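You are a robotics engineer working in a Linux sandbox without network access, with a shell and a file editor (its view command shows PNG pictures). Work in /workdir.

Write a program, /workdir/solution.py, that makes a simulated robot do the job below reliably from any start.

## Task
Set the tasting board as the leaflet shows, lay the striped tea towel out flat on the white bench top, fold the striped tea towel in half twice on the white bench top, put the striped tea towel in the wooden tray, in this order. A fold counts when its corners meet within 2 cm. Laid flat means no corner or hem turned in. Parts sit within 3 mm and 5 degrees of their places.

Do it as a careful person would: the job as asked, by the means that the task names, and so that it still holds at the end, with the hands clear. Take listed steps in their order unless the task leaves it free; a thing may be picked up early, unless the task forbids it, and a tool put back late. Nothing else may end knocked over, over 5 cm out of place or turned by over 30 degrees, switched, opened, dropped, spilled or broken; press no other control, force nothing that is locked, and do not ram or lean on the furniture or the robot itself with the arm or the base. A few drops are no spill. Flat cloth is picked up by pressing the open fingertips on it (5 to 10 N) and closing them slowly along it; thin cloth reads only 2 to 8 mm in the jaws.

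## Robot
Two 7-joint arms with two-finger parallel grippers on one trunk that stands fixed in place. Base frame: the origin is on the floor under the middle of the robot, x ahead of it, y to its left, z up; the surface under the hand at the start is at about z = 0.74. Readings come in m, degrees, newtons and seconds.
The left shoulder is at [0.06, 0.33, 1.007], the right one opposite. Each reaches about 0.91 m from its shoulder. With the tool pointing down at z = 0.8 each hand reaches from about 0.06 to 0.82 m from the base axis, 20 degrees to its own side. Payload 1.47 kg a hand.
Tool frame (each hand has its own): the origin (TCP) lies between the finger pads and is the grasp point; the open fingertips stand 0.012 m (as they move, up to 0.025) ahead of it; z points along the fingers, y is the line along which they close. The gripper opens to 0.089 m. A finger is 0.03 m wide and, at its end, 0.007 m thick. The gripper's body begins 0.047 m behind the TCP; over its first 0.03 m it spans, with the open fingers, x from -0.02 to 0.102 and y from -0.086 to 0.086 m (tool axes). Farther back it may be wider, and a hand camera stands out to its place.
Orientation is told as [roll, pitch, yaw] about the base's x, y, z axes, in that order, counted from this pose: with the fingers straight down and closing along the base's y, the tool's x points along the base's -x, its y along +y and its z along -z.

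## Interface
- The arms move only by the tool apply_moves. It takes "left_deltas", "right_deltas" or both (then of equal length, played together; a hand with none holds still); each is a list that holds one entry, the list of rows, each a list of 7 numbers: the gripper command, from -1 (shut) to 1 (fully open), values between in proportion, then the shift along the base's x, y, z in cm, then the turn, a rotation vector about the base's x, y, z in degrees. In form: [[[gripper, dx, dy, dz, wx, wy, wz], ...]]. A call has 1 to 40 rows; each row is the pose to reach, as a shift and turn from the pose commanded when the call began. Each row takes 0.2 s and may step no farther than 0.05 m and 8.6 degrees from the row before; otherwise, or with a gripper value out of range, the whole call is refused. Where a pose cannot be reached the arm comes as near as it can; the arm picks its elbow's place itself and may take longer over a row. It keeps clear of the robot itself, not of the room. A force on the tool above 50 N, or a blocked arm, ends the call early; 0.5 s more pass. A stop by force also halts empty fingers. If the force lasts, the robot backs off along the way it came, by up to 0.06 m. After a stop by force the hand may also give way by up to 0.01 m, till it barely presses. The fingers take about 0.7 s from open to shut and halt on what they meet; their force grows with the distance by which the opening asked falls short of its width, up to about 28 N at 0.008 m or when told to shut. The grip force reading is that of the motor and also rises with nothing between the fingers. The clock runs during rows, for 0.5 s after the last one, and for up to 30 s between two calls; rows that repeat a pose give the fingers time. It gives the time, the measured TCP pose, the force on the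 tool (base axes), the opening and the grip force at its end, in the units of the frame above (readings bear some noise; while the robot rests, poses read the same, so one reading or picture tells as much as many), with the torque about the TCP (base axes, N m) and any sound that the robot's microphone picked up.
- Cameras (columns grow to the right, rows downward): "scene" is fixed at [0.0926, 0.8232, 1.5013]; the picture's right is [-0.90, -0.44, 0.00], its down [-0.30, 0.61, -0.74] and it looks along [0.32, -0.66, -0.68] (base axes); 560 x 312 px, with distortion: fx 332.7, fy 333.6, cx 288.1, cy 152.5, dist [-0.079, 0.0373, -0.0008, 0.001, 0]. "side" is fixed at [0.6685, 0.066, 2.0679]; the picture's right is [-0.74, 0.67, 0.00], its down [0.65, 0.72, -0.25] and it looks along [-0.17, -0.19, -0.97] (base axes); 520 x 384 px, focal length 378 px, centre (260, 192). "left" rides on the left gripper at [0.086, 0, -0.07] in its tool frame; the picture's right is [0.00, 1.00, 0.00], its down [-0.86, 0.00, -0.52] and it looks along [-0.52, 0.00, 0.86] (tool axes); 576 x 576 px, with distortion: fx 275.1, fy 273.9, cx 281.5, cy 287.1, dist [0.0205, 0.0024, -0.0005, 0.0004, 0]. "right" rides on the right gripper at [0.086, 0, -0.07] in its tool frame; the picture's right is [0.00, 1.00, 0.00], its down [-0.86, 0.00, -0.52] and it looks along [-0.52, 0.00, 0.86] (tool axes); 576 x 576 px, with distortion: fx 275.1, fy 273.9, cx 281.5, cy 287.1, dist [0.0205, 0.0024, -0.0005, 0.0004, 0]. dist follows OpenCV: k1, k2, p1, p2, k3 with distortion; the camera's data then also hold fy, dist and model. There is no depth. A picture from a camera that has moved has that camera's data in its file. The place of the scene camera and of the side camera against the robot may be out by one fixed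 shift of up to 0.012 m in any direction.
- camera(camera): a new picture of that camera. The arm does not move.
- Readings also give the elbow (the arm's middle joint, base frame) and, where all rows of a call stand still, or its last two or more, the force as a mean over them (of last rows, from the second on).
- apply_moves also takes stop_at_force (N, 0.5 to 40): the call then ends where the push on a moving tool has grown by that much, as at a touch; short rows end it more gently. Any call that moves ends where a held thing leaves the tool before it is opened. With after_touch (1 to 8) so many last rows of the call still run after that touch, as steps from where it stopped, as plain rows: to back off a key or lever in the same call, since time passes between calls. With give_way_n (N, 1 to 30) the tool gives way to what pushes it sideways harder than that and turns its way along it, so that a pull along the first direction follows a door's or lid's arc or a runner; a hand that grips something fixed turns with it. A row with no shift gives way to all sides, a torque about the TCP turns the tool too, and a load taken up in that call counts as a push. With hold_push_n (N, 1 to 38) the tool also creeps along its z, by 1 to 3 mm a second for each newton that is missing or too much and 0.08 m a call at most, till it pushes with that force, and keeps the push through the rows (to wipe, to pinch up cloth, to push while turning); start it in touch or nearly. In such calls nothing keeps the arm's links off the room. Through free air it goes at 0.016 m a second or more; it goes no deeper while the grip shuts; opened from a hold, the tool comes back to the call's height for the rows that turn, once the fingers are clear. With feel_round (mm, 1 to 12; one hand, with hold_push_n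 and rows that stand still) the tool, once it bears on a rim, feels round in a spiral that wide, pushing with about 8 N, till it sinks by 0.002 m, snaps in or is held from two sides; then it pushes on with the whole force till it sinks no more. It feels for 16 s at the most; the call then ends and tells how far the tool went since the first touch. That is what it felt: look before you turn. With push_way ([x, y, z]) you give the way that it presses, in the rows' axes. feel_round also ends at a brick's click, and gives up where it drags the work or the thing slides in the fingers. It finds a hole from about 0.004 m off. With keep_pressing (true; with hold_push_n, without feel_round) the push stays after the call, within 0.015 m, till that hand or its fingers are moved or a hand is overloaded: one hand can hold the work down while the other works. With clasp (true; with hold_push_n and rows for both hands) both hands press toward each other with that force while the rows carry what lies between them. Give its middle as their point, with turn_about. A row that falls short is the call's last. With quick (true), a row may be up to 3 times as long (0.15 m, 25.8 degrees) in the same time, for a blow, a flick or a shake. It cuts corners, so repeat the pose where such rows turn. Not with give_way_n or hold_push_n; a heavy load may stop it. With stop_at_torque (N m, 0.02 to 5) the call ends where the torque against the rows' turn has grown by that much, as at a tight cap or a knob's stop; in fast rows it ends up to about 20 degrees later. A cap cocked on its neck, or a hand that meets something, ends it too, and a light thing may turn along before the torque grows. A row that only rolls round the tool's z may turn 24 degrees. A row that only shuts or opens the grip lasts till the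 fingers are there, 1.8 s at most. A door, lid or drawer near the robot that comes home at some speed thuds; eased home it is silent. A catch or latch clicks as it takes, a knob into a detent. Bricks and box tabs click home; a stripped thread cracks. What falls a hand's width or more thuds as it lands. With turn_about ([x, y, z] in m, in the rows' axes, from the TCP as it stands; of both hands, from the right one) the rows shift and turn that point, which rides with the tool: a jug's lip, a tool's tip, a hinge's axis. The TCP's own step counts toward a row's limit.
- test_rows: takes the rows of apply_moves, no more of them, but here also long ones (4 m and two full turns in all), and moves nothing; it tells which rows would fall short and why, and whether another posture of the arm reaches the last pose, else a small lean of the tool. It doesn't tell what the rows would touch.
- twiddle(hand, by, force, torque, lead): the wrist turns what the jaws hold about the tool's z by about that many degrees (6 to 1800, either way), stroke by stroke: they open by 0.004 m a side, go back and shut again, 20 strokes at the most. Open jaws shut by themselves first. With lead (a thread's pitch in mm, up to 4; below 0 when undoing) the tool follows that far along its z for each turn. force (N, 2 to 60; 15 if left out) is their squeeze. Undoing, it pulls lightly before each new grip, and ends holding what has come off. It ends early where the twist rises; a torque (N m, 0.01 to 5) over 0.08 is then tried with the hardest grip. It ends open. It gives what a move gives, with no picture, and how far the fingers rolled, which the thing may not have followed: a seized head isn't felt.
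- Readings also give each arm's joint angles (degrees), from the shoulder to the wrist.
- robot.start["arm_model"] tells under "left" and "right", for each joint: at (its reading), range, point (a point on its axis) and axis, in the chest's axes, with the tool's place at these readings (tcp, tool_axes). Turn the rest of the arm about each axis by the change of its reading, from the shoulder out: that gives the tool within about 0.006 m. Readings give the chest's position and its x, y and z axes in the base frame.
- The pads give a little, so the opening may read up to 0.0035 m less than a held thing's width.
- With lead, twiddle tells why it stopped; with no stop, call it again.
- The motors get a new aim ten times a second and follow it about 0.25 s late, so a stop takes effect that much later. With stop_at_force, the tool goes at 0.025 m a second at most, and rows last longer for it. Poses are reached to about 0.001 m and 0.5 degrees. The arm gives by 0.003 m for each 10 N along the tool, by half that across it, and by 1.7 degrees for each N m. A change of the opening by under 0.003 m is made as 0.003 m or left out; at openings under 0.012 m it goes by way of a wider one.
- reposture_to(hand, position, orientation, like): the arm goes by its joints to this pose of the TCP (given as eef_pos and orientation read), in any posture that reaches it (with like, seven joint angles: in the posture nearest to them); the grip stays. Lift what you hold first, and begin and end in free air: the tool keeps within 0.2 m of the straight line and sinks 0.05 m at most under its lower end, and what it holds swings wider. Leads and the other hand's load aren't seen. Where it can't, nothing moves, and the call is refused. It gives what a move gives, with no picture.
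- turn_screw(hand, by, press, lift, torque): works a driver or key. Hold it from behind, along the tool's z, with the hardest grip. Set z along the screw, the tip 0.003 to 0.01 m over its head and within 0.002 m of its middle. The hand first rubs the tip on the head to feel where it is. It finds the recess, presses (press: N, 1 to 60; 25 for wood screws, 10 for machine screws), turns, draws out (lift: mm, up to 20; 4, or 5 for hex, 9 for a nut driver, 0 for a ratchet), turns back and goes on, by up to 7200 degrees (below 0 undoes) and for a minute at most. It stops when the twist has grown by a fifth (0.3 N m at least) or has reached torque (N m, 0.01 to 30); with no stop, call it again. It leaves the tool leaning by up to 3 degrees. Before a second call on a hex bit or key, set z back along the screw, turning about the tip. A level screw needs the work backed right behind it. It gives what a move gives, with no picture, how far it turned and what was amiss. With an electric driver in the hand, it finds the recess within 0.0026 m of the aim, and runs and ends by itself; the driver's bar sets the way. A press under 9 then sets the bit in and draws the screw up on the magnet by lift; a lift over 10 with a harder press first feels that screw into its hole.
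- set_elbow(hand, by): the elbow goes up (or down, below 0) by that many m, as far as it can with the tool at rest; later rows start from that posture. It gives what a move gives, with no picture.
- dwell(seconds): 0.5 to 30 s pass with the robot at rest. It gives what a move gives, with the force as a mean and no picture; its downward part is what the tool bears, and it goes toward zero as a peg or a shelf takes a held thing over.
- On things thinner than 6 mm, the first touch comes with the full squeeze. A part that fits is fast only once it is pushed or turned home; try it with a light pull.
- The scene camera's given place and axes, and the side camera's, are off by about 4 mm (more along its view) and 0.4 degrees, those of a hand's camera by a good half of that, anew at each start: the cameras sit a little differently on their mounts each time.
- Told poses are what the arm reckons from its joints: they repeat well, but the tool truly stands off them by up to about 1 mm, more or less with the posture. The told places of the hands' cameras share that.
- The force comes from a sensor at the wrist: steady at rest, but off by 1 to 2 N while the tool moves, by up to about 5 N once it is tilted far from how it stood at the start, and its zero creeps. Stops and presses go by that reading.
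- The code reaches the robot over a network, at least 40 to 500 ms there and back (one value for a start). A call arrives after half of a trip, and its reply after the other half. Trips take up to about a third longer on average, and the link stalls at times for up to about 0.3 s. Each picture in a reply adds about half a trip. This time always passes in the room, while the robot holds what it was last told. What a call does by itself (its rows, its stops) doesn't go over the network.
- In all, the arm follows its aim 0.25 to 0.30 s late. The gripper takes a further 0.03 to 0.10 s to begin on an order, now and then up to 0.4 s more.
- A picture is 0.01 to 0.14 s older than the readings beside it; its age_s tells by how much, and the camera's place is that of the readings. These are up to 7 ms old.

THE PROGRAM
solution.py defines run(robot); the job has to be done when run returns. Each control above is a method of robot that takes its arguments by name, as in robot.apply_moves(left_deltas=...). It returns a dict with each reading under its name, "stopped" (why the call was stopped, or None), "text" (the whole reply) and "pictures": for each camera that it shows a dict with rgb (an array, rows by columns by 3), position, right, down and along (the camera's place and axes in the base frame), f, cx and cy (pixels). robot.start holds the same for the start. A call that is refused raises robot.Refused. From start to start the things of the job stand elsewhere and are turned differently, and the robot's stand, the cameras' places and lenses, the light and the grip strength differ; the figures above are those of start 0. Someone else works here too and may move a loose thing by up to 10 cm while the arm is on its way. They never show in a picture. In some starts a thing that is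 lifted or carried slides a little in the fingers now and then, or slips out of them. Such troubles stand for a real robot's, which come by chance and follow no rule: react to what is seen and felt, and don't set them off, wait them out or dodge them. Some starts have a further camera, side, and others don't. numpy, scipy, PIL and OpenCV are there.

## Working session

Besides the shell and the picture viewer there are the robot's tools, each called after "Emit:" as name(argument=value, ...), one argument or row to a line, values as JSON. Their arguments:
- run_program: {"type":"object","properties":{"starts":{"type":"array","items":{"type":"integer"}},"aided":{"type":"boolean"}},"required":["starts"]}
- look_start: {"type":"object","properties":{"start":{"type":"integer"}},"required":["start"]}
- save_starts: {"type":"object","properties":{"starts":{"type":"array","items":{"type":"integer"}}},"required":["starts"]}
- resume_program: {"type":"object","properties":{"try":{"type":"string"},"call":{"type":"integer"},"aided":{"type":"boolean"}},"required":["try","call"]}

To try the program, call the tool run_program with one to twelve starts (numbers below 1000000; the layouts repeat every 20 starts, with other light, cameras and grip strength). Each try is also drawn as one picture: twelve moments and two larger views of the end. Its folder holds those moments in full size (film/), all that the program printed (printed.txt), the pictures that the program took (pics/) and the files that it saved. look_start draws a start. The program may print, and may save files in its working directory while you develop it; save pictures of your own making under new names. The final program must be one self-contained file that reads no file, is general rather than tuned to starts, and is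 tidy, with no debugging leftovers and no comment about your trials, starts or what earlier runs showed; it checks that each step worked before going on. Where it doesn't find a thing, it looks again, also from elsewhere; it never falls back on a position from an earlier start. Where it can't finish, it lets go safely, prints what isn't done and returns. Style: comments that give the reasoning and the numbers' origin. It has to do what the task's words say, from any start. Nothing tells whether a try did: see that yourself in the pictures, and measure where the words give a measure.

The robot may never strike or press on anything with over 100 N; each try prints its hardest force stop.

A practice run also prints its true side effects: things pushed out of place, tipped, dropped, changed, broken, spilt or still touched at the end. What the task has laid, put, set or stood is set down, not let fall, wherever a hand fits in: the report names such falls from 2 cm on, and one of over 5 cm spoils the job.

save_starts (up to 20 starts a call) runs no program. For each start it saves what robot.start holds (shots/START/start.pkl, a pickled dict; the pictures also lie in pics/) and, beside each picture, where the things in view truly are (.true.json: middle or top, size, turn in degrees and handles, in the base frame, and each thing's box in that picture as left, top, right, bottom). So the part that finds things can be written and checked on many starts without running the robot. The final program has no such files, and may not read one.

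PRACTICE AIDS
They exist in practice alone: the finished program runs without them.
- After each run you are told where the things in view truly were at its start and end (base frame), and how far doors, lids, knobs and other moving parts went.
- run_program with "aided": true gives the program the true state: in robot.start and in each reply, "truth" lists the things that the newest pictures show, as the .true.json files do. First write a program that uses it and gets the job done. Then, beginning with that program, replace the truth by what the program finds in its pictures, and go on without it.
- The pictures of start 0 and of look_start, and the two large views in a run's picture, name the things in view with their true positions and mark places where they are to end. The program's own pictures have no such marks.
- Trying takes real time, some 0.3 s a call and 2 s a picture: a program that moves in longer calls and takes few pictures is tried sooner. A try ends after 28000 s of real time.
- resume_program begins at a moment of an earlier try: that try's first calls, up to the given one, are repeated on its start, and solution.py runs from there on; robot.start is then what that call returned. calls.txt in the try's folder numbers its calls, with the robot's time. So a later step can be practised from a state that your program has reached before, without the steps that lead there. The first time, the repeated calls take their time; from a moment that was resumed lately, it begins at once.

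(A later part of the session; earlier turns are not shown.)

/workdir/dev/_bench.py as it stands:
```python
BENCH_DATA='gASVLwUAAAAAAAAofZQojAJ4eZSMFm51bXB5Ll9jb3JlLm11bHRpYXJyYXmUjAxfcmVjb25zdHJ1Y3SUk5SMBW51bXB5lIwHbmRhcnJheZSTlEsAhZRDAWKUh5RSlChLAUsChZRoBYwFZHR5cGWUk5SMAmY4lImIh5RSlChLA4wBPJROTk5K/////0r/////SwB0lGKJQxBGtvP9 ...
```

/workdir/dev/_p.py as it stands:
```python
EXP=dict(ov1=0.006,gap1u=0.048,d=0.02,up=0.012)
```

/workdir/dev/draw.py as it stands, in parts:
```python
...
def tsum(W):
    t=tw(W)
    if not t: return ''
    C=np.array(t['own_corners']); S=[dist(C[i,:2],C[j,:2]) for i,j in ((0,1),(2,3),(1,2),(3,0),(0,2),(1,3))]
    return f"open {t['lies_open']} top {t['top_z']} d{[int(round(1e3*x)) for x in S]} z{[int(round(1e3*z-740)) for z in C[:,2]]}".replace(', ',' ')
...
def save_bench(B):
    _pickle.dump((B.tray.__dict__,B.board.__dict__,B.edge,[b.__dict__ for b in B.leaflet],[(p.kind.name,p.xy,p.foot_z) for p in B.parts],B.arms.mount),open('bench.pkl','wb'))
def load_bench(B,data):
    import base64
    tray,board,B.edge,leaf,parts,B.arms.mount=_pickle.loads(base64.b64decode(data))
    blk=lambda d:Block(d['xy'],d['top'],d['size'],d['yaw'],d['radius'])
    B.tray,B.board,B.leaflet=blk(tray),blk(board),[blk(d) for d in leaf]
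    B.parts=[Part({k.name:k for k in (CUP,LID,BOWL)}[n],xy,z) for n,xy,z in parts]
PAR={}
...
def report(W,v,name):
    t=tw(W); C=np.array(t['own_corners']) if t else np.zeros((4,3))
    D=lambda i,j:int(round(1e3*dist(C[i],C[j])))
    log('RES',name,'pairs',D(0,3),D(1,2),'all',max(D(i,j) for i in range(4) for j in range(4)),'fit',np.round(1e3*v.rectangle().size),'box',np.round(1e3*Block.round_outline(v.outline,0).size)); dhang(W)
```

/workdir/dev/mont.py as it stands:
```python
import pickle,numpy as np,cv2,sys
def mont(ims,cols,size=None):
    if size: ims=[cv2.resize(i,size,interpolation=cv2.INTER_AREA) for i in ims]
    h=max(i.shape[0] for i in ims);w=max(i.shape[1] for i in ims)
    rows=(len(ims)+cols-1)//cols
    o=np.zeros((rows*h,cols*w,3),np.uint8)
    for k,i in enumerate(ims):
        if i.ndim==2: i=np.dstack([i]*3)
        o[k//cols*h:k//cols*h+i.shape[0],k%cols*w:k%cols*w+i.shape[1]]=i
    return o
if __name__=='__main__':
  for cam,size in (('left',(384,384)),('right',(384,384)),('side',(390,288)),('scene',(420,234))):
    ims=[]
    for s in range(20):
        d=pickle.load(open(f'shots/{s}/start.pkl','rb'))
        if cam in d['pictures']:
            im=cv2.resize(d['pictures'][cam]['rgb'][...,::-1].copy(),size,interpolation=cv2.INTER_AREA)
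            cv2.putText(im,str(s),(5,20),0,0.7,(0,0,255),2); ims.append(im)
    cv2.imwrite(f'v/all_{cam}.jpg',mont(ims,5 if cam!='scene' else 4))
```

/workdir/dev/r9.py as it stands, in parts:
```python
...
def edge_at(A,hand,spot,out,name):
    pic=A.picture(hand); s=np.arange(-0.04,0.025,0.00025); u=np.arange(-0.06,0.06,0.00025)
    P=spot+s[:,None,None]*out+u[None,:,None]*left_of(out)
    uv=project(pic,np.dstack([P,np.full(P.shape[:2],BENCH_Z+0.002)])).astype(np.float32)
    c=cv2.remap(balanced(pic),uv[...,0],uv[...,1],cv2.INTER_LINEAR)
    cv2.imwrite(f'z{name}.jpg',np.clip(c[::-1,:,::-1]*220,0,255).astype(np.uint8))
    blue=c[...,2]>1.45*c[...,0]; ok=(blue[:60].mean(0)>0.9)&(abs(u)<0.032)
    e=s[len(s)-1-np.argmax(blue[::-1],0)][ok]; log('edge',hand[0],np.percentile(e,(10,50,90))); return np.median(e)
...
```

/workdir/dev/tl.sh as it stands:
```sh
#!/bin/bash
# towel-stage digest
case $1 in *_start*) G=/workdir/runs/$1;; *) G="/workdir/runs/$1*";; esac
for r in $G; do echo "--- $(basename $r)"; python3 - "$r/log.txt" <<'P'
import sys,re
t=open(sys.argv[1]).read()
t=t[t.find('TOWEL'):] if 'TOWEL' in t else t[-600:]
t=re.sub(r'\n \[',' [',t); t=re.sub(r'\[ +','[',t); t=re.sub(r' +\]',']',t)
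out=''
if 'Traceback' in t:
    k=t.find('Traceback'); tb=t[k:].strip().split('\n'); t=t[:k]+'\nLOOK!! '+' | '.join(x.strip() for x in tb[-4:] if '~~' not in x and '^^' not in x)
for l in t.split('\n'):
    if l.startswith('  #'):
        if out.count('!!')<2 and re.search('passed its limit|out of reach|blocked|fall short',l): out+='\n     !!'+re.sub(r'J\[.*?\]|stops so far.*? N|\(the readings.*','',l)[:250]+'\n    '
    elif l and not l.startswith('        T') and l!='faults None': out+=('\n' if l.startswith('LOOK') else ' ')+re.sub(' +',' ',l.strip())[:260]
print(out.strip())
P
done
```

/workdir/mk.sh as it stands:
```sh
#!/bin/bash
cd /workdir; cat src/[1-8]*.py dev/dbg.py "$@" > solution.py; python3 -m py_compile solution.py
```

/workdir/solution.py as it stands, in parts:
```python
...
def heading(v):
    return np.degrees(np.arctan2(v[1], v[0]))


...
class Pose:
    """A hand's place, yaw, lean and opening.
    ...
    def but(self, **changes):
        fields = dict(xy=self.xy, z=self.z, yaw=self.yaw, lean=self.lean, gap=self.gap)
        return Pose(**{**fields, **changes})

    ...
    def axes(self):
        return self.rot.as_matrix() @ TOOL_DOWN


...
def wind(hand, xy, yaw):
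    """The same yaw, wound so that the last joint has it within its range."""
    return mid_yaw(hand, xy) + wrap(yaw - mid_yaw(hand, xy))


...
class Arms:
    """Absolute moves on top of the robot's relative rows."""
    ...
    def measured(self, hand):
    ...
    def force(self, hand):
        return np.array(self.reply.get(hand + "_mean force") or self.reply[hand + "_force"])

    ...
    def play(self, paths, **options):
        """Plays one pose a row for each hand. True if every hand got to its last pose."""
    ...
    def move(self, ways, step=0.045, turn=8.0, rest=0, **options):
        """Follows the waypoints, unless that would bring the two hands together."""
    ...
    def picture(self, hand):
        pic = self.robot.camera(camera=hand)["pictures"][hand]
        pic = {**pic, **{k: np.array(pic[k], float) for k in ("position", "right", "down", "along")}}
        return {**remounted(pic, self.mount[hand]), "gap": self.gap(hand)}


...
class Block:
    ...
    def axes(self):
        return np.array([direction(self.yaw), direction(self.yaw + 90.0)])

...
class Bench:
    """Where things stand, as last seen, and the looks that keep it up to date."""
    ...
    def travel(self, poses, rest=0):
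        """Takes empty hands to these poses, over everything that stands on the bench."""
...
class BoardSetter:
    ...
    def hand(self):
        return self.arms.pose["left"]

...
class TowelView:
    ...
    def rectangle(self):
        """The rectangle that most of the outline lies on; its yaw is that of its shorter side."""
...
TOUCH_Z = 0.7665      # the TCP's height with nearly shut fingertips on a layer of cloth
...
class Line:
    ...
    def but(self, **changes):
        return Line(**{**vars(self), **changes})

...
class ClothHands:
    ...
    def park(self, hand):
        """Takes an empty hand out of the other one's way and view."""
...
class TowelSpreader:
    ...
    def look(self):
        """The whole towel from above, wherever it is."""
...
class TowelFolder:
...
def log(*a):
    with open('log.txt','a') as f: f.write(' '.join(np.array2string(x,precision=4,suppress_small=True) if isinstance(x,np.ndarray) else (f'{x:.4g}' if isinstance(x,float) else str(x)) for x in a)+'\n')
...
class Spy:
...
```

```bash
cd /workdir && cat src/10_motion.py src/35_bench.py; cat dev/dbg.py dev/draw.py dev/f2.py
```

```text
from collections import namedtuple

import numpy as np
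import cv2
from scipy.optimize import least_squares
from scipy.spatial.transform import Rotation

HANDS = ("left", "right")
SHOULDER = {"left": np.array([0.06, 0.33]), "right": np.array([0.06, -0.33])}
TOOL_DOWN = np.diag([-1.0, 1.0, -1.0])   # tool axes (columns) at orientation 0, 0, 0
FULL_GAP = 0.089
NEAREST, FARTHEST = 0.14, 0.618          # stretch() with the elbow well inside its limits
AROUND = np.array([(np.cos(a), np.sin(a)) for a in np.radians(range(0, 360, 5))])


class Failed(Exception):
    """A step that could not be done, even after its retries."""


def unit(v):
    v = np.asarray(v, float)
    return v / max(np.linalg.norm(v), 1e-9)


def heading(v):
    return np.degrees(np.arctan2(v[1], v[0]))


def direction(degrees):
    return np.array([np.cos(np.radians(degrees)), np.sin(np.radians(degrees))])


def left_of(v):
    return np.array([-v[1], v[0]])


def wrap(degrees):
    return (degrees + 180.0) % 360.0 - 180.0


def dist(a, b):
    return float(np.linalg.norm(np.asarray(a, float) - b))


class Pose:
    """A hand's place, yaw, lean and opening.

    The yaw is not wrapped, so that it also says which way round the wrist turns. The lean is
    a level vector: the way in which the fingertips swing out of the vertical, in degrees.
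    """

    def __init__(self, xy, z, yaw, lean=(0.0, 0.0), gap=FULL_GAP):
        self.xy = np.array(xy[:2], float)
        self.z, self.yaw, self.gap = float(z), float(yaw), float(gap)
        self.lean = np.array(lean, float)

    def but(self, **changes):
        fields = dict(xy=self.xy, z=self.z, yaw=self.yaw, lean=self.lean, gap=self.gap)
        return Pose(**{**fields, **changes})

    def toward(self, other, t):
        return Pose(*(a + t * (b - a) for a, b in zip(self._fields(), other._fields())))

    def _fields(self):
        return self.xy, self.z, self.yaw, self.lean, self.gap

    @property
    def pos(self):
        return np.array([*self.xy, self.z])

    @property
    def rot(self):
        tilt = Rotation.from_rotvec([self.lean[1], -self.lean[0], 0.0], degrees=True)
        return tilt * Rotation.from_euler("z", self.yaw, degrees=True)

    @property
    def axes(self):
        return self.rot.as_matrix() @ TOOL_DOWN


def mid_yaw(hand, xy):
    """The yaw at which the last joint is mid-range: the camera side faces away from the shoulder."""
    return 180.0 + heading(np.asarray(xy[:2]) - SHOULDER[hand])


def wind(hand, xy, yaw):
    """The same yaw, wound so that the last joint has it within its range."""
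    return mid_yaw(hand, xy) + wrap(yaw - mid_yaw(hand, xy))


def hand_balls(hand, pose):
    """Balls (x, y, z, radius) that cover a hand, its wrist and the near part of its forearm."""
    jaw = pose.gap / 2
    # In tool axes, from the gripper's data and from side views of one hand by the other.
    balls = [(0.093, 0, -0.085, 0.022), (0.06, 0, -0.11, 0.014),      # camera and stalk
             (-0.04, 0, -0.105, 0.026),                               # box on the back
             (0, 0, -0.18, 0.045), (0, 0, -0.25, 0.055)]              # wrist
    for side in (1, -1):
        balls += [(0, side * (jaw + 0.005), 0.003, 0.018), (0, side * (jaw + 0.012), -0.035, 0.02),
                  (0, side * (jaw + 0.027), -0.07, 0.018),            # finger and knuckle
                  (0, side * 0.028, -0.076, 0.03), (0, side * 0.018, -0.13, 0.04)]   # body
    balls = np.array(balls)
    balls[:, :3] = pose.pos + balls[:, :3] @ pose.axes.T
    # The forearm comes from the shoulder's side and passes the wrist on its right.
    back = np.append(unit(SHOULDER[hand] - balls[4, :2]), 0.0)
    right, up = np.append(left_of(back), 0.0), np.array([0.0, 0.0, 1.0])
    arm = [balls[4, :3] + b * back + r * right + u * up
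           for b, r, u in ((0.076, 0, 0), (0.076, 0.05, 0), (0.16, 0.04, 0.04), (0.24, 0, 0.07))]
    return np.vstack([balls, np.column_stack([arm, np.full(len(arm), 0.052)])])


def room_between(left, right):
    """The narrowest gap between the two hands at these poses."""
    a, b = hand_balls("left", left), hand_balls("right", right)
    return (np.linalg.norm(a[:, None, :3] - b[:, :3], axis=2) - a[:, None, 3] - b[:, 3]).min()


def stretch(hand, pose):
    """How far the wrist's bend is from the shoulder; 0.645 m at most for a straight arm."""
    wrist = pose.pos - 0.247 * pose.axes[:, 2]
    return np.linalg.norm(wrist - np.append(SHOULDER[hand], 1.007)) - 0.076


def hand_points(pose):
    """Points on those parts of a hand that come nearest to things on the bench."""
    jaw, tip = pose.gap / 2, fingertip(pose.gap)
    finger = ((0.0, tip), (0.007, tip), (0.012, 0.0), (0.02, -0.02), (0.03, -0.035), (0.042, -0.047))
    points = [(x, side * (jaw + out), z) for out, z in finger
              for x in (-0.015, 0.0, 0.015) for side in (1, -1)]
    points += [(x, y, -0.06) for x in (-0.03, 0.03, 0.06, 0.085, 0.11) for y in (-0.025, 0.0, 0.025)]
    points += [(x, y, z) for x, y in 0.065 * AROUND[::6] for z in (-0.085, -0.2)]
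    return pose.pos + np.array(points) @ pose.axes.T


def fingertip(gap):
    """How far the fingertips stand ahead of the TCP: 12 mm when open, 25 mm when near shut."""
    return np.interp(gap, (0.03, 0.05, 0.07, FULL_GAP), (0.025, 0.024, 0.02, 0.012))


def in_reach(hand, pose, way=None):
    """The pose, leaned as little as will bring its wrist within the arm's range."""
    outward = unit(pose.xy - SHOULDER[hand])
    way = outward if way is None else np.asarray(way, float)
    if stretch(hand, pose) < NEAREST:
        way = -outward
    for degrees in range(0, 71, 2):
        leaned = pose.but(lean=pose.lean + degrees * way)
        if NEAREST <= stretch(hand, leaned) <= FARTHEST:
            break
    return leaned


class Arms:
    """Absolute moves on top of the robot's relative rows."""

    def __init__(self, robot):
        self.robot = robot
        self.reply = robot.start
        self.mount = {h: np.zeros(6) for h in HANDS}
        self.pose = {h: self.measured(h) for h in HANDS}

    def measured(self, hand):
        pos = self.reply[hand + "_eef_pos"]
        rot = Rotation.from_euler("xyz", self.reply[hand + "_orientation"], degrees=True)
        fingers = rot.apply([0.0, 0.0, -1.0])
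        lean = unit(fingers[:2]) * np.degrees(np.arccos(np.clip(-fingers[2], -1, 1)))
        yaw = (Pose(pos, 0, 0, lean).rot.inv() * rot).as_euler("xyz", degrees=True)[2]
        # The last joint's reading tells the winding; the two arms count it in mirrored senses.
        joint = self.reply[hand + "_joint angles"][6] * (1 if hand == "left" else -1)
        near = mid_yaw(hand, pos) + joint
        return Pose(pos, pos[2], near + wrap(yaw - near), lean, self.gap(hand))

    def gap(self, hand):
        return self.reply[hand + "_finger_gap"]

    def force(self, hand):
        return np.array(self.reply.get(hand + "_mean force") or self.reply[hand + "_force"])

    def _rows(self, paths):
        args = {}
        for hand, path in paths.items():
            start, rows, last = self.pose[hand], [], np.zeros(3)
            for pose in path:
                turn = (pose.rot * start.rot.inv()).as_rotvec(degrees=True)
                other = turn - 360.0 * unit(turn)   # the same turn, told the long way round
                last = turn if dist(turn, last) <= dist(other, last) else other
                grip = np.clip(2 * pose.gap / FULL_GAP - 1, -1, 1)
                rows.append([float(v) for v in (grip, *(100 * (pose.pos - start.pos)), *last)])
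            args[hand + "_deltas"] = [rows]
        return args

    def play(self, paths, **options):
        """Plays one pose a row for each hand. True if every hand got to its last pose."""
        count = len(next(iter(paths.values())))
        for first in range(0, count, 40):
            part = {h: p[first:first + 40] for h, p in paths.items()}
            self.reply = self.robot.apply_moves(**self._rows(part), **options)
            arrived = self.reply["stopped"] is None
            for hand, path in part.items():
                want, got = path[-1], self.measured(hand)
                # The hand trails its aim by up to 3 mm as a call ends; more means that the
                # robot has dropped the aim, and its rows then count from where the hand is.
                off = (dist(want.pos, got.pos) > 0.005
                       or (want.rot * got.rot.inv()).magnitude() > np.radians(3))
                if off or self.reply["stopped"] or "hold_push_n" in options:
                    want = got.but(gap=want.gap)
                self.pose[hand] = want
                arrived = arrived and not off
            if not arrived:
                return False
        return True

    def trace(self, ways, step=0.04, turn=8.0, rest=0):
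        """Rows through each hand's waypoints, the hands in step, easing in and out."""
        ways = {h: [self.pose[h]] + (w if isinstance(w, list) else [w]) for h, w in ways.items()}
        legs = len(next(iter(ways.values()))) - 1
        cost = [max(max(dist(w[i].pos, w[i + 1].pos) / step,
                        (abs(w[i].yaw - w[i + 1].yaw) + dist(w[i].lean, w[i + 1].lean)) / turn,
                        1e-3) for w in ways.values()) for i in range(legs)]
        marks = np.concatenate([[0.0], np.cumsum(cost)])
        count = int(np.ceil(marks[-1])) + (1 if marks[-1] > 0.5 else 0)
        speed = np.ones(count)
        speed[[0, -1]] = 0.5
        stations = np.interp(np.cumsum(speed) / speed.sum() * marks[-1], marks, range(legs + 1))
        paths = {}
        for hand, w in ways.items():
            legs_at = np.minimum(stations.astype(int), legs - 1)
            path = [w[i].toward(w[i + 1], s - i).but(gap=w[i + 1].gap)
                    for i, s in zip(legs_at, stations)]
            paths[hand] = path + [path[-1]] * rest
        return paths

    def move(self, ways, step=0.045, turn=8.0, rest=0, **options):
        """Follows the waypoints, unless that would bring the two hands together."""
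        paths = self.trace(ways, step, turn, rest)
        count = len(next(iter(paths.values())))
        poses = {h: paths.get(h, [self.pose[h]] * count) for h in HANDS}
        room = min(map(room_between, poses["left"], poses["right"]))
        if room < min(-0.005, room_between(self.pose["left"], self.pose["right"]) - 0.002):
            raise Failed("the hands would meet")
        return self.play(paths, **options)

    def grip(self, gaps):
        """Moves the fingers alone; such a row lasts till they are there."""
        self.play({h: [self.pose[h].but(gap=gap)] * 2 for h, gap in gaps.items()})

    def elbow_is_out(self, hand):
        """With the elbow swung far out, the first joint meets its stop on inward reaches."""
        return abs(self.reply[hand + "_joint angles"][2]) > 40

    def repose(self, hand, joints):
        """Keeps the hand's pose, in the posture nearest to these joint angles."""
        try:
            self.reply = self.robot.reposture_to(hand=hand, position=self.reply[hand + "_eef_pos"],
                                                 orientation=self.reply[hand + "_orientation"], like=joints)
        except self.robot.Refused:
            return   # nothing has moved, and the present posture mostly serves too
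        self.pose[hand] = self.measured(hand)

    def picture(self, hand):
        pic = self.robot.camera(camera=hand)["pictures"][hand]
        pic = {**pic, **{k: np.array(pic[k], float) for k in ("position", "right", "down", "along")}}
        return {**remounted(pic, self.mount[hand]), "gap": self.gap(hand)}


class Part:
    def __init__(self, kind, xy, foot_z):
        self.kind, self.xy, self.foot_z = kind, xy, foot_z

    @property
    def block(self):
        return Block(self.xy, self.foot_z + self.kind.height, radius=0.0295)


class Bench:
    """Where things stand, as last seen, and the looks that keep it up to date."""

    def __init__(self, arms):
        self.arms = arms
        self.tray = self.board = self.edge = self.leaflet = None
        self.parts = []

    def blocks(self, without=None):
        known = [self.tray, self.board, *(self.leaflet or [])]
        return [b for b in known if b] + [p.block for p in self.parts if p is not without]

    def clearance(self, points, without=None):
        return min([b.clearance(points) for b in self.blocks(without)], default=1.0)

    def rise(self, hands, z=CLEAR_Z):
        """Lifts these hands straight up, if they are lower than z."""
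        low = {h: in_reach(h, self.arms.pose[h].but(z=z)) for h in hands
               if self.arms.pose[h].z < z - 0.005}
        if low:
            self.arms.move(low)

    def travel(self, poses, rest=0):
        """Takes empty hands to these poses, over everything that stands on the bench."""
        self.rise(poses)
        for z in np.arange(CLEAR_Z, 1.09, 0.035):
            ways = {h: [in_reach(h, p.but(z=max(p.z, z))) for p in (self.arms.pose[h], goal)]
                    for h, goal in poses.items()}
            if all(self.clearance(hand_points(a.toward(b, t))) > 0.01
                   for a, b in ways.values() for t in np.linspace(0.1, 0.9, 9)):
                break
        self.arms.move({h: way + [in_reach(h, poses[h])] for h, way in ways.items()}, rest=rest)

    def look_at(self, hand, xy, z, yaw):
        """A picture with xy some 12 degrees off straight down, mid-way in the free field."""
        ahead = CAMERA_OUT - 0.21 * (z + CAMERA_UP - BENCH_Z)
        self.travel({hand: Pose(xy + ahead * direction(yaw), z, yaw)}, rest=2)
        return self.arms.picture(hand)

    def survey(self):
        # Both cameras turn inward: that is the short way round from the start, at a height
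        # above the leaflet.
        self.arms.move({h: in_reach(h, p.but(z=1.08, gap=FULL_GAP)) for h, p in self.arms.pose.items()})
        self.travel({"left": Pose((0.43, 0.12), 1.08, 90), "right": Pose((0.43, -0.42), 1.08, 270)}, 2)
        self.find_tray(self.arms.picture("right"))
        for count, pic in enumerate(self.left_views()):
            if count and self.board and self.edge and self.leaflet and self.all_parts_seen():
                break
        if not (self.board and self.edge):
            raise Failed("the board or the bench's edge was not found")
        # With no leaflet in sight, nothing behind the board counts as free.
        self.leaflet = self.leaflet or [Block(self.board.xy + (0.29, 0.0), 1.0, (0.3, 0.6))]

    def left_views(self):
        """Pictures of the left part of the bench from ever new places, each taken in."""
        for xy, z, yaw in (((0.43, 0.12), 1.08, 90), ((0.43, 0.36), 1.08, 90), ((0.55, 0.25), 1.06, 30),
                           ((0.42, -0.05), 1.04, 90), ((0.35, 0.2), 1.0, 180), ((0.35, 0.42), 1.0, 180),
                           ((0.58, 0.4), 1.03, 180), ((0.56, 0.12), 1.03, 180)):
            self.travel({"left": Pose(xy, z, yaw)}, rest=2)
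            pic = self.arms.picture("left")
            self.board = find_board(pic) or self.board
            self.edge = self.edge or find_front_edge(pic, self.tray)
            if self.board:
                self.leaflet = self.leaflet or find_leaflet(pic, self.board)
            if self.leaflet:
                self.note_parts(pic)
            yield pic

    def find_tray(self, pic):
        for y in (-0.55, -0.35, -0.6, -0.45):
            tray, whole = find_tray(pic)
            if whole:
                self.tray = tray
                return
            pic = self.look_at("right", tray.xy if tray else np.array([0.45, y]), 1.08,
                               self.arms.pose["right"].yaw)
        raise Failed("the tray was not found")

    def note_parts(self, pic, centre=None, reach=0.45):
        """Takes in the loose parts that this picture shows."""
        for kind in (BOWL, CUP, LID):
            for xy in find_rings(pic, kind, BENCH_Z, centre, reach):
                # The leaflet has prints of all parts: whatever is seen through it is not there.
                sight = np.linspace(pic["position"], (*xy, BENCH_Z + kind.rim), 30)
                if self.board.beside(xy) > 0.01 and all(b.clearance(sight) > 0 for b in self.leaflet):
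                    self.note(Part(kind, xy, BENCH_Z))

    def note(self, part):
        """A part replaces whatever was thought to stand in its place."""
        self.parts = [p for p in self.parts
                      if dist(p.xy, part.xy) > 0.04 or p.foot_z + 0.03 < part.foot_z] + [part]

    def all_parts_seen(self):
        kinds = [p.kind for p in self.parts]
        return CUP in kinds and LID in kinds and kinds.count(BOWL) >= 3

# ---------------- development only ----------------
import time as _time, pickle as _pickle
_T0=_time.time(); _LOG=[]; _N=[0]
def log(*a):
    with open('log.txt','a') as f: f.write(' '.join(np.array2string(x,precision=4,suppress_small=True) if isinstance(x,np.ndarray) else (f'{x:.4g}' if isinstance(x,float) else str(x)) for x in a)+'\n')
def truth(r,name): return [t for t in (r.get('truth') or []) if t['name']==name]
class Spy:
    def __init__(s,robot):
        s.r=robot; s.start=robot.start; s.Refused=robot.Refused; s.n=0; s.truth=robot.start.get('truth')
        if 'left_eef_pos' not in s.start: s.start={**s.start,**s.dwell(seconds=0.5)}
    def __getattr__(s,name):
        f=getattr(s.r,name)
        def g(**kw):
            r=f(**kw); s.n+=1
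            if r.get('truth'): s.truth=r['truth']
            if name=='camera':
                c=kw['camera']; p=r['pictures'][c]
                _pickle.dump({'pic':{k:v for k,v in p.items() if k!='rgb'},'truth':r.get('truth'),'r':{k:v for k,v in r.items() if k not in('pictures','truth','text')}},open(f'c{s.n:03d}_{c}.pkl','wb'))
                log(f'  #{s.n} camera {c}')
            elif name=='test_rows':
                if 'fall short' in r['text']: log(f'  #{s.n} test',r['text'][:260])
            else:
                hs=[h for h in HANDS if h+'_deltas' in kw] or ([kw['hand']] if 'hand' in kw else [])
                extra=[l for l in r['text'].split('\n') if not l.startswith(('clock','left_','right_','chest','left joints','right joints'))]
                o={k:v for k,v in kw.items() if 'deltas' not in k}
                t=truth(r,'striped tea towel')
                log(f"  #{s.n} {r['clock']:.1f}s/{_time.time()-_T0:.0f} {name[:5]}",o or '',*[f"{h[0]} n{len(kw.get(h+'_deltas',[[]])[0])} {r[h+'_eef_pos']} {r[h+'_orientation']} F{r.get(h+'_mean force') or r[h+'_force']} g{r[h+'_finger_gap']}/{r[h+'_gripper_force']} J{[int(j) for j in r[h+'_joint angles']]}" for h in hs],*[e[:230] for e in extra], ('\n        T '+str(t[0]['own_corners'])+' '+str(t[0]['lies_open'])+' '+str(t[0]['top_z'])) if t and globals().get('LOGT') else '')
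            return r
        return g
TN={'brewing cup':'brewing cup','lid':'china lid','bowl':'tasting bowl'}
def near(A,kind,xy):
    T=[t for t in A.robot.truth or [] if t['name']==TN[kind.name]]
    if T:
        t=min(T,key=lambda t:dist(t['centre'][:2],xy)); log('      true',np.array(t['centre'][:2])-xy,'foot',t['foot_top_z'][0],'tilt',t['tilt'])
def tlog(S):
    for t in S.truth or []:
        if t['name'] in('tasting board','brewing cup','china lid','tasting bowl'): log('   true',t['name'],t['centre'],t.get('yaw'),t.get('tilt'),t.get('foot_top_z'))
def draw_view(V,tips=(),C=None,extra=(),txt=''):
    P=V.plan; o=np.clip(P.colour*190,0,255).astype(np.uint8)[...,::-1].copy(); o[~P.seen]//=2
    o=np.ascontiguousarray(o[::-1,::-1]); H,W=o.shape[:2]
    px=lambda q:(int(W-1-(q[1]-P.low[1])/P.cell),int(H-1-(q[0]-P.low[0])/P.cell))
    for t in tips:
        cv2.line(o,px(t.xy),px(t.xy+0.015*t.inward),(0,255,0),2); cv2.putText(o,f'{100*t.match:.0f}',px(t.xy-0.022*t.inward+[-.006,.012]),0,0.6,(0,110,0) if not t.is_open else (200,0,200),2)
    if C is not None:
        for k,c in enumerate(C): cv2.circle(o,px(c),4,(0,0,255),-1); cv2.putText(o,str(k),px(c),0,0.7,(0,0,255),2)
    for q in extra: cv2.circle(o,px(q),10,(255,255,255),2)
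    o=o[130:-130,70:-70].copy(); cv2.putText(o,txt,(3,o.shape[0]-8),0,0.8,(0,0,255),2)
    return o
def tw(W):
    t=truth({'truth':W.arms.robot.truth},'striped tea towel'); return t[0] if t else None
def tsum(W):
    t=tw(W)
    if not t: return ''
    C=np.array(t['own_corners']); S=[dist(C[i,:2],C[j,:2]) for i,j in ((0,1),(2,3),(1,2),(3,0),(0,2),(1,3))]
    return f"open {t['lies_open']} top {t['top_z']} d{[int(round(1e3*x)) for x in S]} z{[int(round(1e3*z-740)) for z in C[:,2]]}".replace(', ',' ')
_K=[0]
def dlook(W,V):
    if not V.found: return log("LOOK nothing")
    _K[0]+=1; t=tw(W)
    cv2.imwrite(f'o{_K[0]:02d}.jpg',draw_view(V,V.tips() if V.found and V.area<0.1 else (),t and t['own_corners'],txt=str(t and t['lies_open'])))
    log('LOOK',_K[0],'call',W.arms.robot.n,tsum(W),'area',V.area,'' if V.whole else 'NOT WHOLE')
def dwhich(W,*spots):
    t=tw(W)
    if t:
        C=np.array(t['own_corners'])[:,:2]
        log('   is',*[f'c{np.argmin(np.linalg.norm(C-s,axis=1))}@{1e3*np.linalg.norm(C-s,axis=1).min():.0f}' for s in spots])
def dcorners(W,corners):
    t=tw(W)
    if t:
        C=np.array(t['own_corners'])[:,:2]
        log('   corner errors',*[tuple(int(round(1e3*v)) for v in c-C[np.argmin(np.linalg.norm(C-c,axis=1))]) for c in corners])
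def dhang(W):
    t=tw(W)
    if t:
        C=np.array(t['own_corners']); m=C.mean(0)
        log('   corners',np.round(m,3),*[str(tuple(int(round(1e3*v)) for v in c-m)).replace(' ','') for c in C])
def save_bench(B):
    _pickle.dump((B.tray.__dict__,B.board.__dict__,B.edge,[b.__dict__ for b in B.leaflet],[(p.kind.name,p.xy,p.foot_z) for p in B.parts],B.arms.mount),open('bench.pkl','wb'))
def load_bench(B,data):
    import base64
    tray,board,B.edge,leaf,parts,B.arms.mount=_pickle.loads(base64.b64decode(data))
    blk=lambda d:Block(d['xy'],d['top'],d['size'],d['yaw'],d['radius'])
    B.tray,B.board,B.leaflet=blk(tray),blk(board),[blk(d) for d in leaf]
    B.parts=[Part({k.name:k for k in (CUP,LID,BOWL)}[n],xy,z) for n,xy,z in parts]
PAR={}
def snap(A,name,hs=('right',)):
    for h in hs:
        p=A.picture(h); cv2.imwrite(f'z{name}{h[0]}.jpg',p['rgb'][200:480,130:440,::-1])
def report(W,v,name):
    t=tw(W); C=np.array(t['own_corners']) if t else np.zeros((4,3))
    D=lambda i,j:int(round(1e3*dist(C[i],C[j])))
    log('RES',name,'pairs',D(0,3),D(1,2),'all',max(D(i,j) for i in range(4) for j in range(4)),'fit',np.round(1e3*v.rectangle().size),'box',np.round(1e3*Block.round_outline(v.outline,0).size)); dhang(W)
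def run(robot):
    S=Spy(robot); A=Arms(S); B=Bench(A)
    rng=np.random.default_rng(int(1e4*(A.pose['left'].xy.sum()+A.pose['right'].z))+2); ch=lambda *a:a[rng.integers(len(a))]
    PAR.update(rounds=12,tmax=700,flat=0.011,first=ch('out','away'),turn=ch(1,1,0),gap1=0.05,gap2=0.058,off2=0.0058,push2=7,up=ch(0.03,0.05),gapl=ch(0.058,0.07),lmode=ch('press','shut'),low=0.007,open=0.035,gap3=0.07,inside=ch(0.035,0.05),roll=ch(0,6),push3=5,high=ch(0.06,0.08),lean=ch(0,25))
    try:
        B.survey(); BoardSetter(B).run(); save_bench(B)
        W=TowelSpreader(B); log('TOWEL call',S.n,'origin',W.origin); log('LOOK',*[f'{k}={PAR[k]}' for k in ('first','turn')])
        F=TowelFolder(W)
        v=W.spread_out(); log('FLAT',A.reply['clock'],*[f'{k}={PAR[k]}' for k in ('up','gapl','lmode','inside','roll','high','lean')])
        F.fold_first(F.measure_flat(v.centre))
        v=W.look(); report(W,v,'f1')
        way=F.fold_second(v.rectangle())
        v=W.look(); report(W,v,'f2')
        F.carry(v.rectangle(),way)
        v=W.see('right',B.tray.xy,1.05); dlook(W,v); report(W,v,'tray')
    except Exception as e:
        import traceback; log(traceback.format_exc())
```

```bash
cd /workdir && ls runs | tail -20; cat dev/r3.py dev/r2.py; grep -v '^  #' runs/034_start8/log.txt | cut -c1-220; ls runs/034_start8 runs/034_start8/*/ | head -60; cat dev/vw.py dev/rs.sh
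```

```text
032_start17
032_start18
032_start3
032_start4
032_start5
032_start8
032_start9
033_start8
034_start8
035_start8
036_start8
037_start8
038_start8
039_start8
040_start8
041_start8
042_start8
043_start8
044_start8
045_start8
def scene(A,name):
    p=A.robot.camera(camera='scene')['pictures']['scene']; p={**p,**{k:np.array(p[k],float) for k in ('position','right','down','along')}}
    u,v=project(p,np.array([*W0[0].origin+(0.18,0.2),0.78])); u,v=int(u),int(v)
    im=np.pad(p['rgb'],((100,100),(100,100),(0,0)))[v+100-56:v+100+56,u+100-62:u+100+62,::-1]
    cv2.imwrite(f'z{name}s.jpg',cv2.resize(im,None,fx=2.5,fy=2.5,interpolation=cv2.INTER_CUBIC))
W0=[]
def shots(A,name): snap(A,name,HANDS); scene(A,name); dhang(W0[0])
def fold_over(F,shape):
    A,H=F.arms,F.hands; P=PAR
    along=shape.axes[0]*np.sign(shape.axes[0,0]); way=-left_of(along); gap=P['gap']
    mid=shape.xy; half=TOWEL_WIDTH/2
    line=Line(mid+(-half+gap/2-P['out'])*way,heading(along),shape.size[0]-2*P['inset'],{"left":180.0,"right":0.0})
    poses=F.plan_line(line,gap)
    poses={h:p.but(lean=p.lean+P['roll']*way) for h,p in poses.items()}
    H.approach({h:p.but(z=p.z+0.002) for h,p in poses.items()})
    shares=(1,1,1,1,1,0.88,0.76,0.64,0.52,0.4,0.25,0,0,0)
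    A.play({h:[A.pose[h].but(gap=gap*s,xy=A.pose[h].xy+(1-s)*gap/2*way+(0.0002*(k%2)*(k>3),0)) for k,s in enumerate(shares)] for h in HANDS},hold_push_n=P['push'])
    log('pinched',*[A.gap(h) for h in HANDS]); shots(A,'1')
    R=half-gap+P['out']
    def at(a,r=1.0,dz=0.0): return line.but(middle=mid-R*r*np.cos(np.radians(a))*way).holding(TOUCH_Z+0.002+dz+P['h']*R*np.sin(np.radians(a)))
    H.follow([at(a) for a in (20,45,70,90)],step=0.015,rest=1); shots(A,'2')
    H.follow([at(a,P['r'],0.008) for a in (110,135,160,180)],step=0.015,rest=1); shots(A,'3')
    g=P['open']
    A.play({h:[in_reach(h,A.pose[h].but(gap=g*s,xy=A.pose[h].xy+s*g/2*way)) for s in (0.3,0.6,1,1,1)] for h in HANDS}); shots(A,'4')
    A.move({h:in_reach(h,A.pose[h].but(xy=A.pose[h].xy+P['wipe']*way)) for h in HANDS},step=0.012,rest=1); shots(A,'5')
    A.move(H.raised(HANDS,0.04),step=0.02)
    return -way
def run(robot):
    S=Spy(robot); A=Arms(S); B=Bench(A); load_bench(B,BENCH_DATA); save_bench(B); A.mount['right']=np.array([-0.001,0.0004,-0.0002,-0.0018,-0.0004,0.0004])
    PAR.update(gap=0.054,out=0.006,inset=0.022,roll=3,push=6,h=0.85,r=1.0,open=0.03,wipe=0.055); log(PAR)
    try:
        W=TowelSpreader(B); W0.append(W); log('TOWEL call',S.n,'origin',W.origin,'mid',W.middle)
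        F=TowelFolder(W)
        v=W.look(); report(W,v,'f1')
        fold_over(F,v.rectangle())
        v=W.look(); report(W,v,'f2')
    except Exception as e:
        import traceback; log(traceback.format_exc())
def snap(A,name,hs=('right',)):
    for h in hs:
        p=A.picture(h); cv2.imwrite(f'z{name}{h[0]}.jpg',p['rgb'][250:450,160:410,::-1])
def run(robot):
    S=Spy(robot); A=Arms(S); B=Bench(A); load_bench(B,BENCH_DATA); save_bench(B)
    PAR.update(rounds=3,gap1=0.05,gap2=0.056,off2=0.0058,h=0.025,sweep=0.028,drag=0.025,wipe=0.05,wpush=4); log(PAR)
    try:
        W=TowelSpreader(B); log('TOWEL call',S.n,'origin',W.origin,'mid',W.middle)
        F=TowelFolder(W); H=W.hands
        pinch,unp=H.pinch,H.unpinch; k=[0]
        def p2(poses):
            pinch(poses); k[0]+=1; snap(A,f'{k[0]}a',poses)
        def u2(hs,way):
            snap(A,f'{k[0]}b',hs); dhang(W); unp(hs,way); snap(A,f'{k[0]}c',hs); dhang(W)
        H.pinch,H.unpinch=p2,u2
        v=W.spread_out()
        F.fold_first(F.measure_flat(v.centre))
        v=W.look(); dhang(W); log(v.rectangle().size,Block.round_outline(v.outline,0).size)
        F.fold_second(v.rectangle())
        v=W.look(); dhang(W); log(v.rectangle().size,Block.round_outline(v.outline,0).size)
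    except Exception as e:
        import traceback; log(traceback.format_exc())
{'gap': 0.054, 'out': 0.006, 'inset': 0.022, 'roll': 3, 'push': 6, 'h': 0.85, 'r': 1.0, 'open': 0.03, 'wipe': 0.055}
TOWEL call 0 origin [ 0.3164 -0.3572] mid 0.185
LOOK 1 call 2 open 0.51 top 0.755 d[294 295 6 4 296 294] z[7 10 5 3] area 0.05699 
RES f1 pairs 6 8 all 296 fit [196. 292.] box [200. 296.]
   corners [ 0.542 -0.064  0.746] (-126,76,1) (129,-71,4) (127,-77,-1) (-128,72,-3)
pinched 0.0116 0.0052
   corners [ 0.561 -0.079  0.746] (-102,66,0) (106,-60,4) (104,-65,-1) (-108,58,-5)
   corners [ 0.568 -0.109  0.766] (-28,44,61) (99,-29,-16) (97,-35,-21) (-168,21,-24)
   corners [ 0.603 -0.135  0.746] (24,20,3) (64,-2,3) (62,-9,-2) (-150,-8,-6)
   corners [ 0.604 -0.137  0.748] (28,13,9) (63,-1,2) (61,-7,-3) (-152,-6,-7)
   corners [ 0.65  -0.164  0.748] (37,7,9) (60,-4,1) (58,-10,-4) (-154,7,-8)
LOOK 2 call 31 open 0.27 top 0.775 d[36 213 7 183 36 215] z[11 9 5 1] area 0.02945 
RES f2 pairs 183 8 all 215 fit [149. 196.] box [181. 203.]
   corners [ 0.648 -0.162  0.746] (31,11,4) (62,-6,2) (60,-11,-2) (-152,7,-6)
runs/034_start8:
bench.pkl
c002_right.pkl
c007_left.pkl
c008_right.pkl
c009_scene.pkl
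c011_left.pkl
c012_right.pkl
c013_scene.pkl
c015_left.pkl
c016_right.pkl
c017_scene.pkl
c019_left.pkl
c020_right.pkl
c021_scene.pkl
c023_left.pkl
c024_right.pkl
c025_scene.pkl
c031_right.pkl
calls.txt
film
film.png
log.txt
o01.jpg
o02.jpg
pics
printed.txt
solution.py
z1l.jpg
z1r.jpg
z1s.jpg
z2l.jpg
z2r.jpg
z2s.jpg
z3l.jpg
z3r.jpg
z3s.jpg
z4l.jpg
z4r.jpg
z4s.jpg
z5l.jpg
z5r.jpg
z5s.jpg

runs/034_start8/film/:
00_499s.png
01_519s.png
02_519s.png
03_524s.png
04_524s.png
05_529s.png
06_529s.png
07_532s.png
08_532s.png
09_536s.png
10_536s.png
11_551s.png

runs/034_start8/pics/:
232_right.json
#!/usr/bin/env python3
"""vw.py RUN cols scale names... -> v/a.jpg"""
import cv2,sys,glob,os,re
sys.path.insert(0,'/workdir/dev')
from mont import mont
runs=[]
for a in sys.argv[1].split(','):
    runs+=sorted(glob.glob('/workdir/runs/'+a+('' if '_start' in a else '_*')),key=lambda r:int(re.findall(r'start(\d+)',r)[0]))
cols=int(sys.argv[2]); sc=float(sys.argv[3])
ims=[]
for run in runs:
  for n in sys.argv[4:]:
    for f in sorted(glob.glob(run+'/'+n+'.png')+glob.glob(run+'/'+n+'.jpg')):
        im=cv2.resize(cv2.imread(f),None,fx=sc,fy=sc,interpolation=cv2.INTER_AREA if sc<1 else cv2.INTER_CUBIC)
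        cv2.putText(im,re.findall(r'start(\d+)',run)[0]+' '+os.path.basename(f)[:-4],(3,14),0,0.5,(0,0,255),1); ims.append(im)
cv2.imwrite(os.environ.get('O','/workdir/v/a.jpg'),mont(ims,cols),[1,88])
#!/bin/bash
# digest + montage of the last run
cd /workdir; R=$(ls -d runs/* | tail -1 | sed 's/runs.//; s/_start.*//'); date +%T; dev/tl.sh $R | sed 's/corners \[[^]]*\]/\n  C/g; s/ call [0-9]*//; s/ d\[[^]]*\] z\[[^]]*\] area [0-9.]*//' | grep -v "^TOWEL\|^---"; python3 dev/vw.py $R ${1:-6} ${2:-0.85} "${@:3}" 2>/dev/null
```

```bash
cd /workdir && grep -h -B1 "RES f1" runs/032_*/log.txt runs/031_*/log.txt | grep LOOK | cut -c1-120; grep -h -B2 "^FLAT" runs/032_*/log.txt | grep LOOK | cut -c1-120; grep -v '^  #' runs/044_start8/log.txt | cut -c1-200; grep "hold_push" runs/044_start8/log.txt runs/045_start8/log.txt | cut -c1-330; cat dev/tl.sh dev/zl.py
```

```text
LOOK 9 call 207 open 0.52 top 0.757 d[297 297 11 14 308 286] z[1 1 3 7] area 0.05595 
LOOK 10 call 213 open 0.52 top 0.752 d[297 294 9 12 306 286] z[3 1 3 9] area 0.05654 
LOOK 10 call 217 open 0.52 top 0.751 d[289 295 0 7 289 295] z[8 3 1 1] area 0.0557 
LOOK 12 call 229 open 0.51 top 0.753 d[297 293 5 7 298 292] z[1 1 1 6] area 0.05607 
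LOOK 9 call 189 open 0.51 top 0.755 d[294 295 6 4 296 294] z[7 10 5 3] area 0.05702 
LOOK 8 call 205 open 0.51 top 0.755 d[295 292 9 12 303 284] z[1 1 2 6] area 0.05562 
LOOK 6 call 162 open 0.5 top 0.754 d[296 298 4 4 297 297] z[2 4 2 1] area 0.05757 
LOOK 7 call 188 open 0.5 top 0.754 d[297 294 7 4 295 296] z[2 4 1 1] area 0.057 
LOOK 6 call 196 open 0.5 top 0.755 d[285 297 12 3 296 286] z[2 12 1 1] area 0.05626 
LOOK 16 call 290 open 0.51 top 0.752 d[296 278 3 21 297 277] z[1 3 5 3] area 0.05592 
LOOK 8 call 187 open 1.0 top 0.745 d[292 297 397 395 499 487] z[2 1 1 3] area 0.1122 
LOOK 9 call 193 open 0.99 top 0.746 d[292 292 397 393 499 483] z[1 3 3 4] area 0.113 
LOOK 9 call 197 open 1.0 top 0.746 d[287 295 396 396 488 495] z[5 1 2 1] area 0.1129 
LOOK 11 call 209 open 1.0 top 0.752 d[292 291 393 394 494 485] z[1 12 1 5] area 0.1113 
LOOK 8 call 169 open 1.0 top 0.747 d[292 293 396 397 490 495] z[7 6 1 1] area 0.1125 
LOOK 7 call 185 open 1.0 top 0.747 d[287 292 394 394 495 483] z[5 2 2 3] area 0.1099 
TOWEL call 0 origin [ 0.3164 -0.3572] mid 0.185
pinched 0.0029 0.0029
hang1
   corners [ 0.523 -0.148  0.776] (5,146,2) (24,-142,0) (2,-146,-1) (-32,144,-3)
   corners [ 0.574 -0.011  0.77 ] (-114,91,6) (128,-63,-2) (120,-85,-5) (-134,58,0)
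   corners [ 0.542 -0.064  0.746] (-126,76,1) (129,-73,3) (127,-73,-1) (-130,71,-4)
LOOK 1 call 15 open 0.51 top 0.754 d[294 295 2 7 293 296] z[8 9 4 2] area 0.05691 
RES f1 pairs 9 5 all 296 fit [196. 291.] box [201. 297.]
   corners [ 0.542 -0.064  0.746] (-125,76,2) (129,-73,3) (127,-73,-2) (-130,71,-4)
{'low': 0.007, 'open': 0.035, 'gap1': 0.05, 'gap2': 0.05, 'ov': 0.006, 'ovr': 0.012, 'off1': 0.006}
edge l [0.0008 0.001  0.0013]
leans [-0. -0.] [0. 0.]
pinched 0.0023 0.0032
   corners [ 0.546 -0.072  0.746] (-112,73,2) (111,-65,3) (118,-76,-2) (-116,69,-4)
up
   corners [ 0.528 -0.086  0.75 ] (-18,39,9) (40,7,8) (46,-55,-8) (-67,10,-8)
hang
   corners [ 0.438 -0.098  0.747] (-57,22,5) (9,24,5) (78,-32,-5) (-31,-13,-4)
brushed
   corners [ 0.452 -0.096  0.743] (-30,28,0) (7,16,-2) (67,-30,0) (-44,-14,2)
lay 30 0.01
   corners [ 0.464 -0.102  0.745] (-9,34,11) (19,15,-4) (54,-23,-3) (-66,-27,-3)
open
LOOK 2 call 38 open 0.3 top 0.777 d[34 120 52 83 86 93] z[15 1 2 2] area 0.03236 
RES f2 pairs 84 52 all 120 fit [174. 195.] box [190. 214.]
   corners [ 0.464 -0.102  0.745] (-9,35,10) (19,15,-4) (55,-23,-3) (-65,-26,-3)
runs/044_start8/log.txt:  #4 473.9s/1163 apply {'hold_push_n': 7} l n12 [0.5075, -0.0232, 0.7655] [-0.4, 0.0, 96.0] F[-3.0, 0.3, 7.0] g0.0029/5.4 J[21, 36, 18, 103, -16, 42, -34] r n12 [0.5355, -0.2734, 0.7662] [-0.3, 0.1, 95.9] F[-1.6, -0.5, 5.7] g0.0029/6.2 J[19, 21, -12, 126, 8, 32, 84] 
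runs/044_start8/log.txt:  #25 528.8s/1260 apply {'hold_push_n': 7} l n12 [0.5523, -0.0557, 0.766] [0.5, -0.4, -120.1] F[-2.1, 0.7, 7.2] g0.0023/6.3 J[28, 44, 12, 88, -10, 48, 104] r n12 [0.4465, -0.235, 0.7664] [0.1, -0.3, 60.1] F[0.4, 1.2, 5.5] g0.0032/3.1 J[-5, 10, 18, 144, -6, 26, 138] 
runs/045_start8/log.txt:  #8 518.8s/28 apply {'hold_push_n': 7} l n12 [0.5525, -0.0565, 0.7664] [0.7, 0.1, -119.7] F[-1.0, 0.5, 6.5] g0.0029/20.6 J[28, 44, 12, 88, -11, 48, 105] 
runs/045_start8/log.txt:  #20 546.8s/111 apply {'hold_push_n': 7} l n12 [0.547, -0.0656, 0.7674] [0.1, -0.2, -119.8] F[-0.8, 0.4, 6.6] g0.0041/20.6 J[29, 44, 11, 86, -10, 49, 105] r n12 [0.4486, -0.2348, 0.7667] [0.1, -0.3, 60.6] F[-0.3, 0.7, 6.1] g0.0041/6.8 J[-6, 10, 19, 143, -7, 26, 138] 
#!/bin/bash
# towel-stage digest
case $1 in *_start*) G=/workdir/runs/$1;; *) G="/workdir/runs/$1*";; esac
for r in $G; do echo "--- $(basename $r)"; python3 - "$r/log.txt" <<'P'
import sys,re
t=open(sys.argv[1]).read()
t=t[t.find('TOWEL'):] if 'TOWEL' in t else t[-600:]
t=re.sub(r'\n \[',' [',t); t=re.sub(r'\[ +','[',t); t=re.sub(r' +\]',']',t)
out=''
if 'Traceback' in t:
    k=t.find('Traceback'); tb=t[k:].strip().split('\n'); t=t[:k]+'\nLOOK!! '+' | '.join(x.strip() for x in tb[-4:] if '~~' not in x and '^^' not in x)
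for l in t.split('\n'):
    if l.startswith('  #'):
        if out.count('!!')<2 and re.search('passed its limit|out of reach|blocked|fall short',l): out+='\n     !!'+re.sub(r'J\[.*?\]|stops so far.*? N|\(the readings.*','',l)[:250]+'\n    '
    elif l and not l.startswith('        T') and l!='faults None': out+=('\n' if l.startswith('LOOK') else ' ')+re.sub(' +',' ',l.strip())[:260]
print(out.strip())
P
done
import cv2,glob,sys
sys.path.insert(0,'/workdir/dev')
from mont import mont
fs=sum((sorted(glob.glob(f'/workdir/runs/{r}*/z*l.jpg')) for r in sys.argv[1:]),[])
cv2.imwrite('/workdir/v/a.jpg',mont([cv2.resize(cv2.imread(f)[70:260,60:250],None,fx=1.6,fy=1.6,interpolation=cv2.INTER_CUBIC) for f in fs],6))
```

```bash
cd /workdir && sed -n '1,/^def fold1/p' dev/r9.py | head -n -1 > dev/rc.py && cat > dev/r10.py <<'E'
def settle(A,hand,goal,n=3):
    """closed loop on the readings"""
    aim=goal
    for k in range(n):
        A.move({hand:aim},step=0.01,rest=2)
        got=A.measured(hand); dz=goal.z-got.z; dl=goal.lean-got.lean
        if abs(dz)<0.00015 and np.linalg.norm(dl)<0.15: break
        aim=aim.but(z=aim.z+dz,lean=aim.lean+dl)
    log('settle',k,round(1e3*dz,2),np.round(dl,2),'aim',round(1e3*(aim.z-goal.z),2))
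    return aim
def big(A,name,hand='left'):
    p=A.picture(hand); cv2.imwrite(f'z{name}{hand[0]}.jpg',cv2.resize(p['rgb'][270:420,170:400,::-1],None,fx=2,fy=2,interpolation=cv2.INTER_CUBIC))
def run(robot):
    S=Spy(robot); A=Arms(S); B=Bench(A); load_bench(B,BENCH_DATA); save_bench(B); A.mount['right']=np.array([-0.001,0.0004,-0.0002,-0.0018,-0.0004,0.0004])
    PAR.update(low=0.007,open=0.035,gap1=0.05,gap2=0.05,ov=0.006,ovr=0.012); PAR.update(EXP); P=PAR
    try:
        W=TowelSpreader(B); log('TOWEL call',S.n,'origin',W.origin,'mid',W.middle)
        F=TowelFolder(W); H=W.hands
        v=W.look(); report(W,v,'f1'); shape=v.rectangle()
        along=shape.axes[0]*np.sign(shape.axes[0,0]); hem=shape.xy+shape.size[0]/2*along; spine=shape.xy-shape.size[0]/2*along
        H.park('right'); yaw=wind('left',hem,heading(along)+180)
        B.travel({'left':Pose(hem-0.075*along,0.86,yaw,gap=P['gap2'])},rest=2)
        hem=hem+edge_at(A,'left',hem,along,'e0')*along
        p=Pose(hem+0.021*along,TOUCH_Z,yaw,gap=P['gap2'])
        A.move({'left':[p.but(z=0.82),p.but(z=p.z+0.002)]},step=0.025,rest=1)
        A.play({'left':[A.pose['left']]*8},hold_push_n=2); z0=A.measured('left').z; log('z0',z0,A.force('left'),A.measured('left').lean)
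        for k,h in enumerate(P['hs']):
            q=settle(A,'left',p.but(z=z0+h))
            if k==0: big(A,'a')
            A.move({'left':q.but(xy=hem+(0.015-P['push'])*along)},step=0.004,rest=2); log('LOOK h',h,round(1e3*(A.measured('left').z-z0),2),tsum(W)); big(A,f'b{k}')
            A.move({'left':q},step=0.008,rest=2); big(A,f'c{k}'); log(tsum(W))
    except Exception as e:
        import traceback; log(traceback.format_exc())
E
echo "EXP=dict(hs=(0.0032,0.0024,0.0017,0.0011),push=0.013)" > dev/_p.py && ./mk.sh dev/draw.py dev/_bench.py dev/_p.py dev/rc.py dev/r10.py && python3 -c "import ast;ast.parse(open('solution.py').read())"
```

```text
(no output)
```

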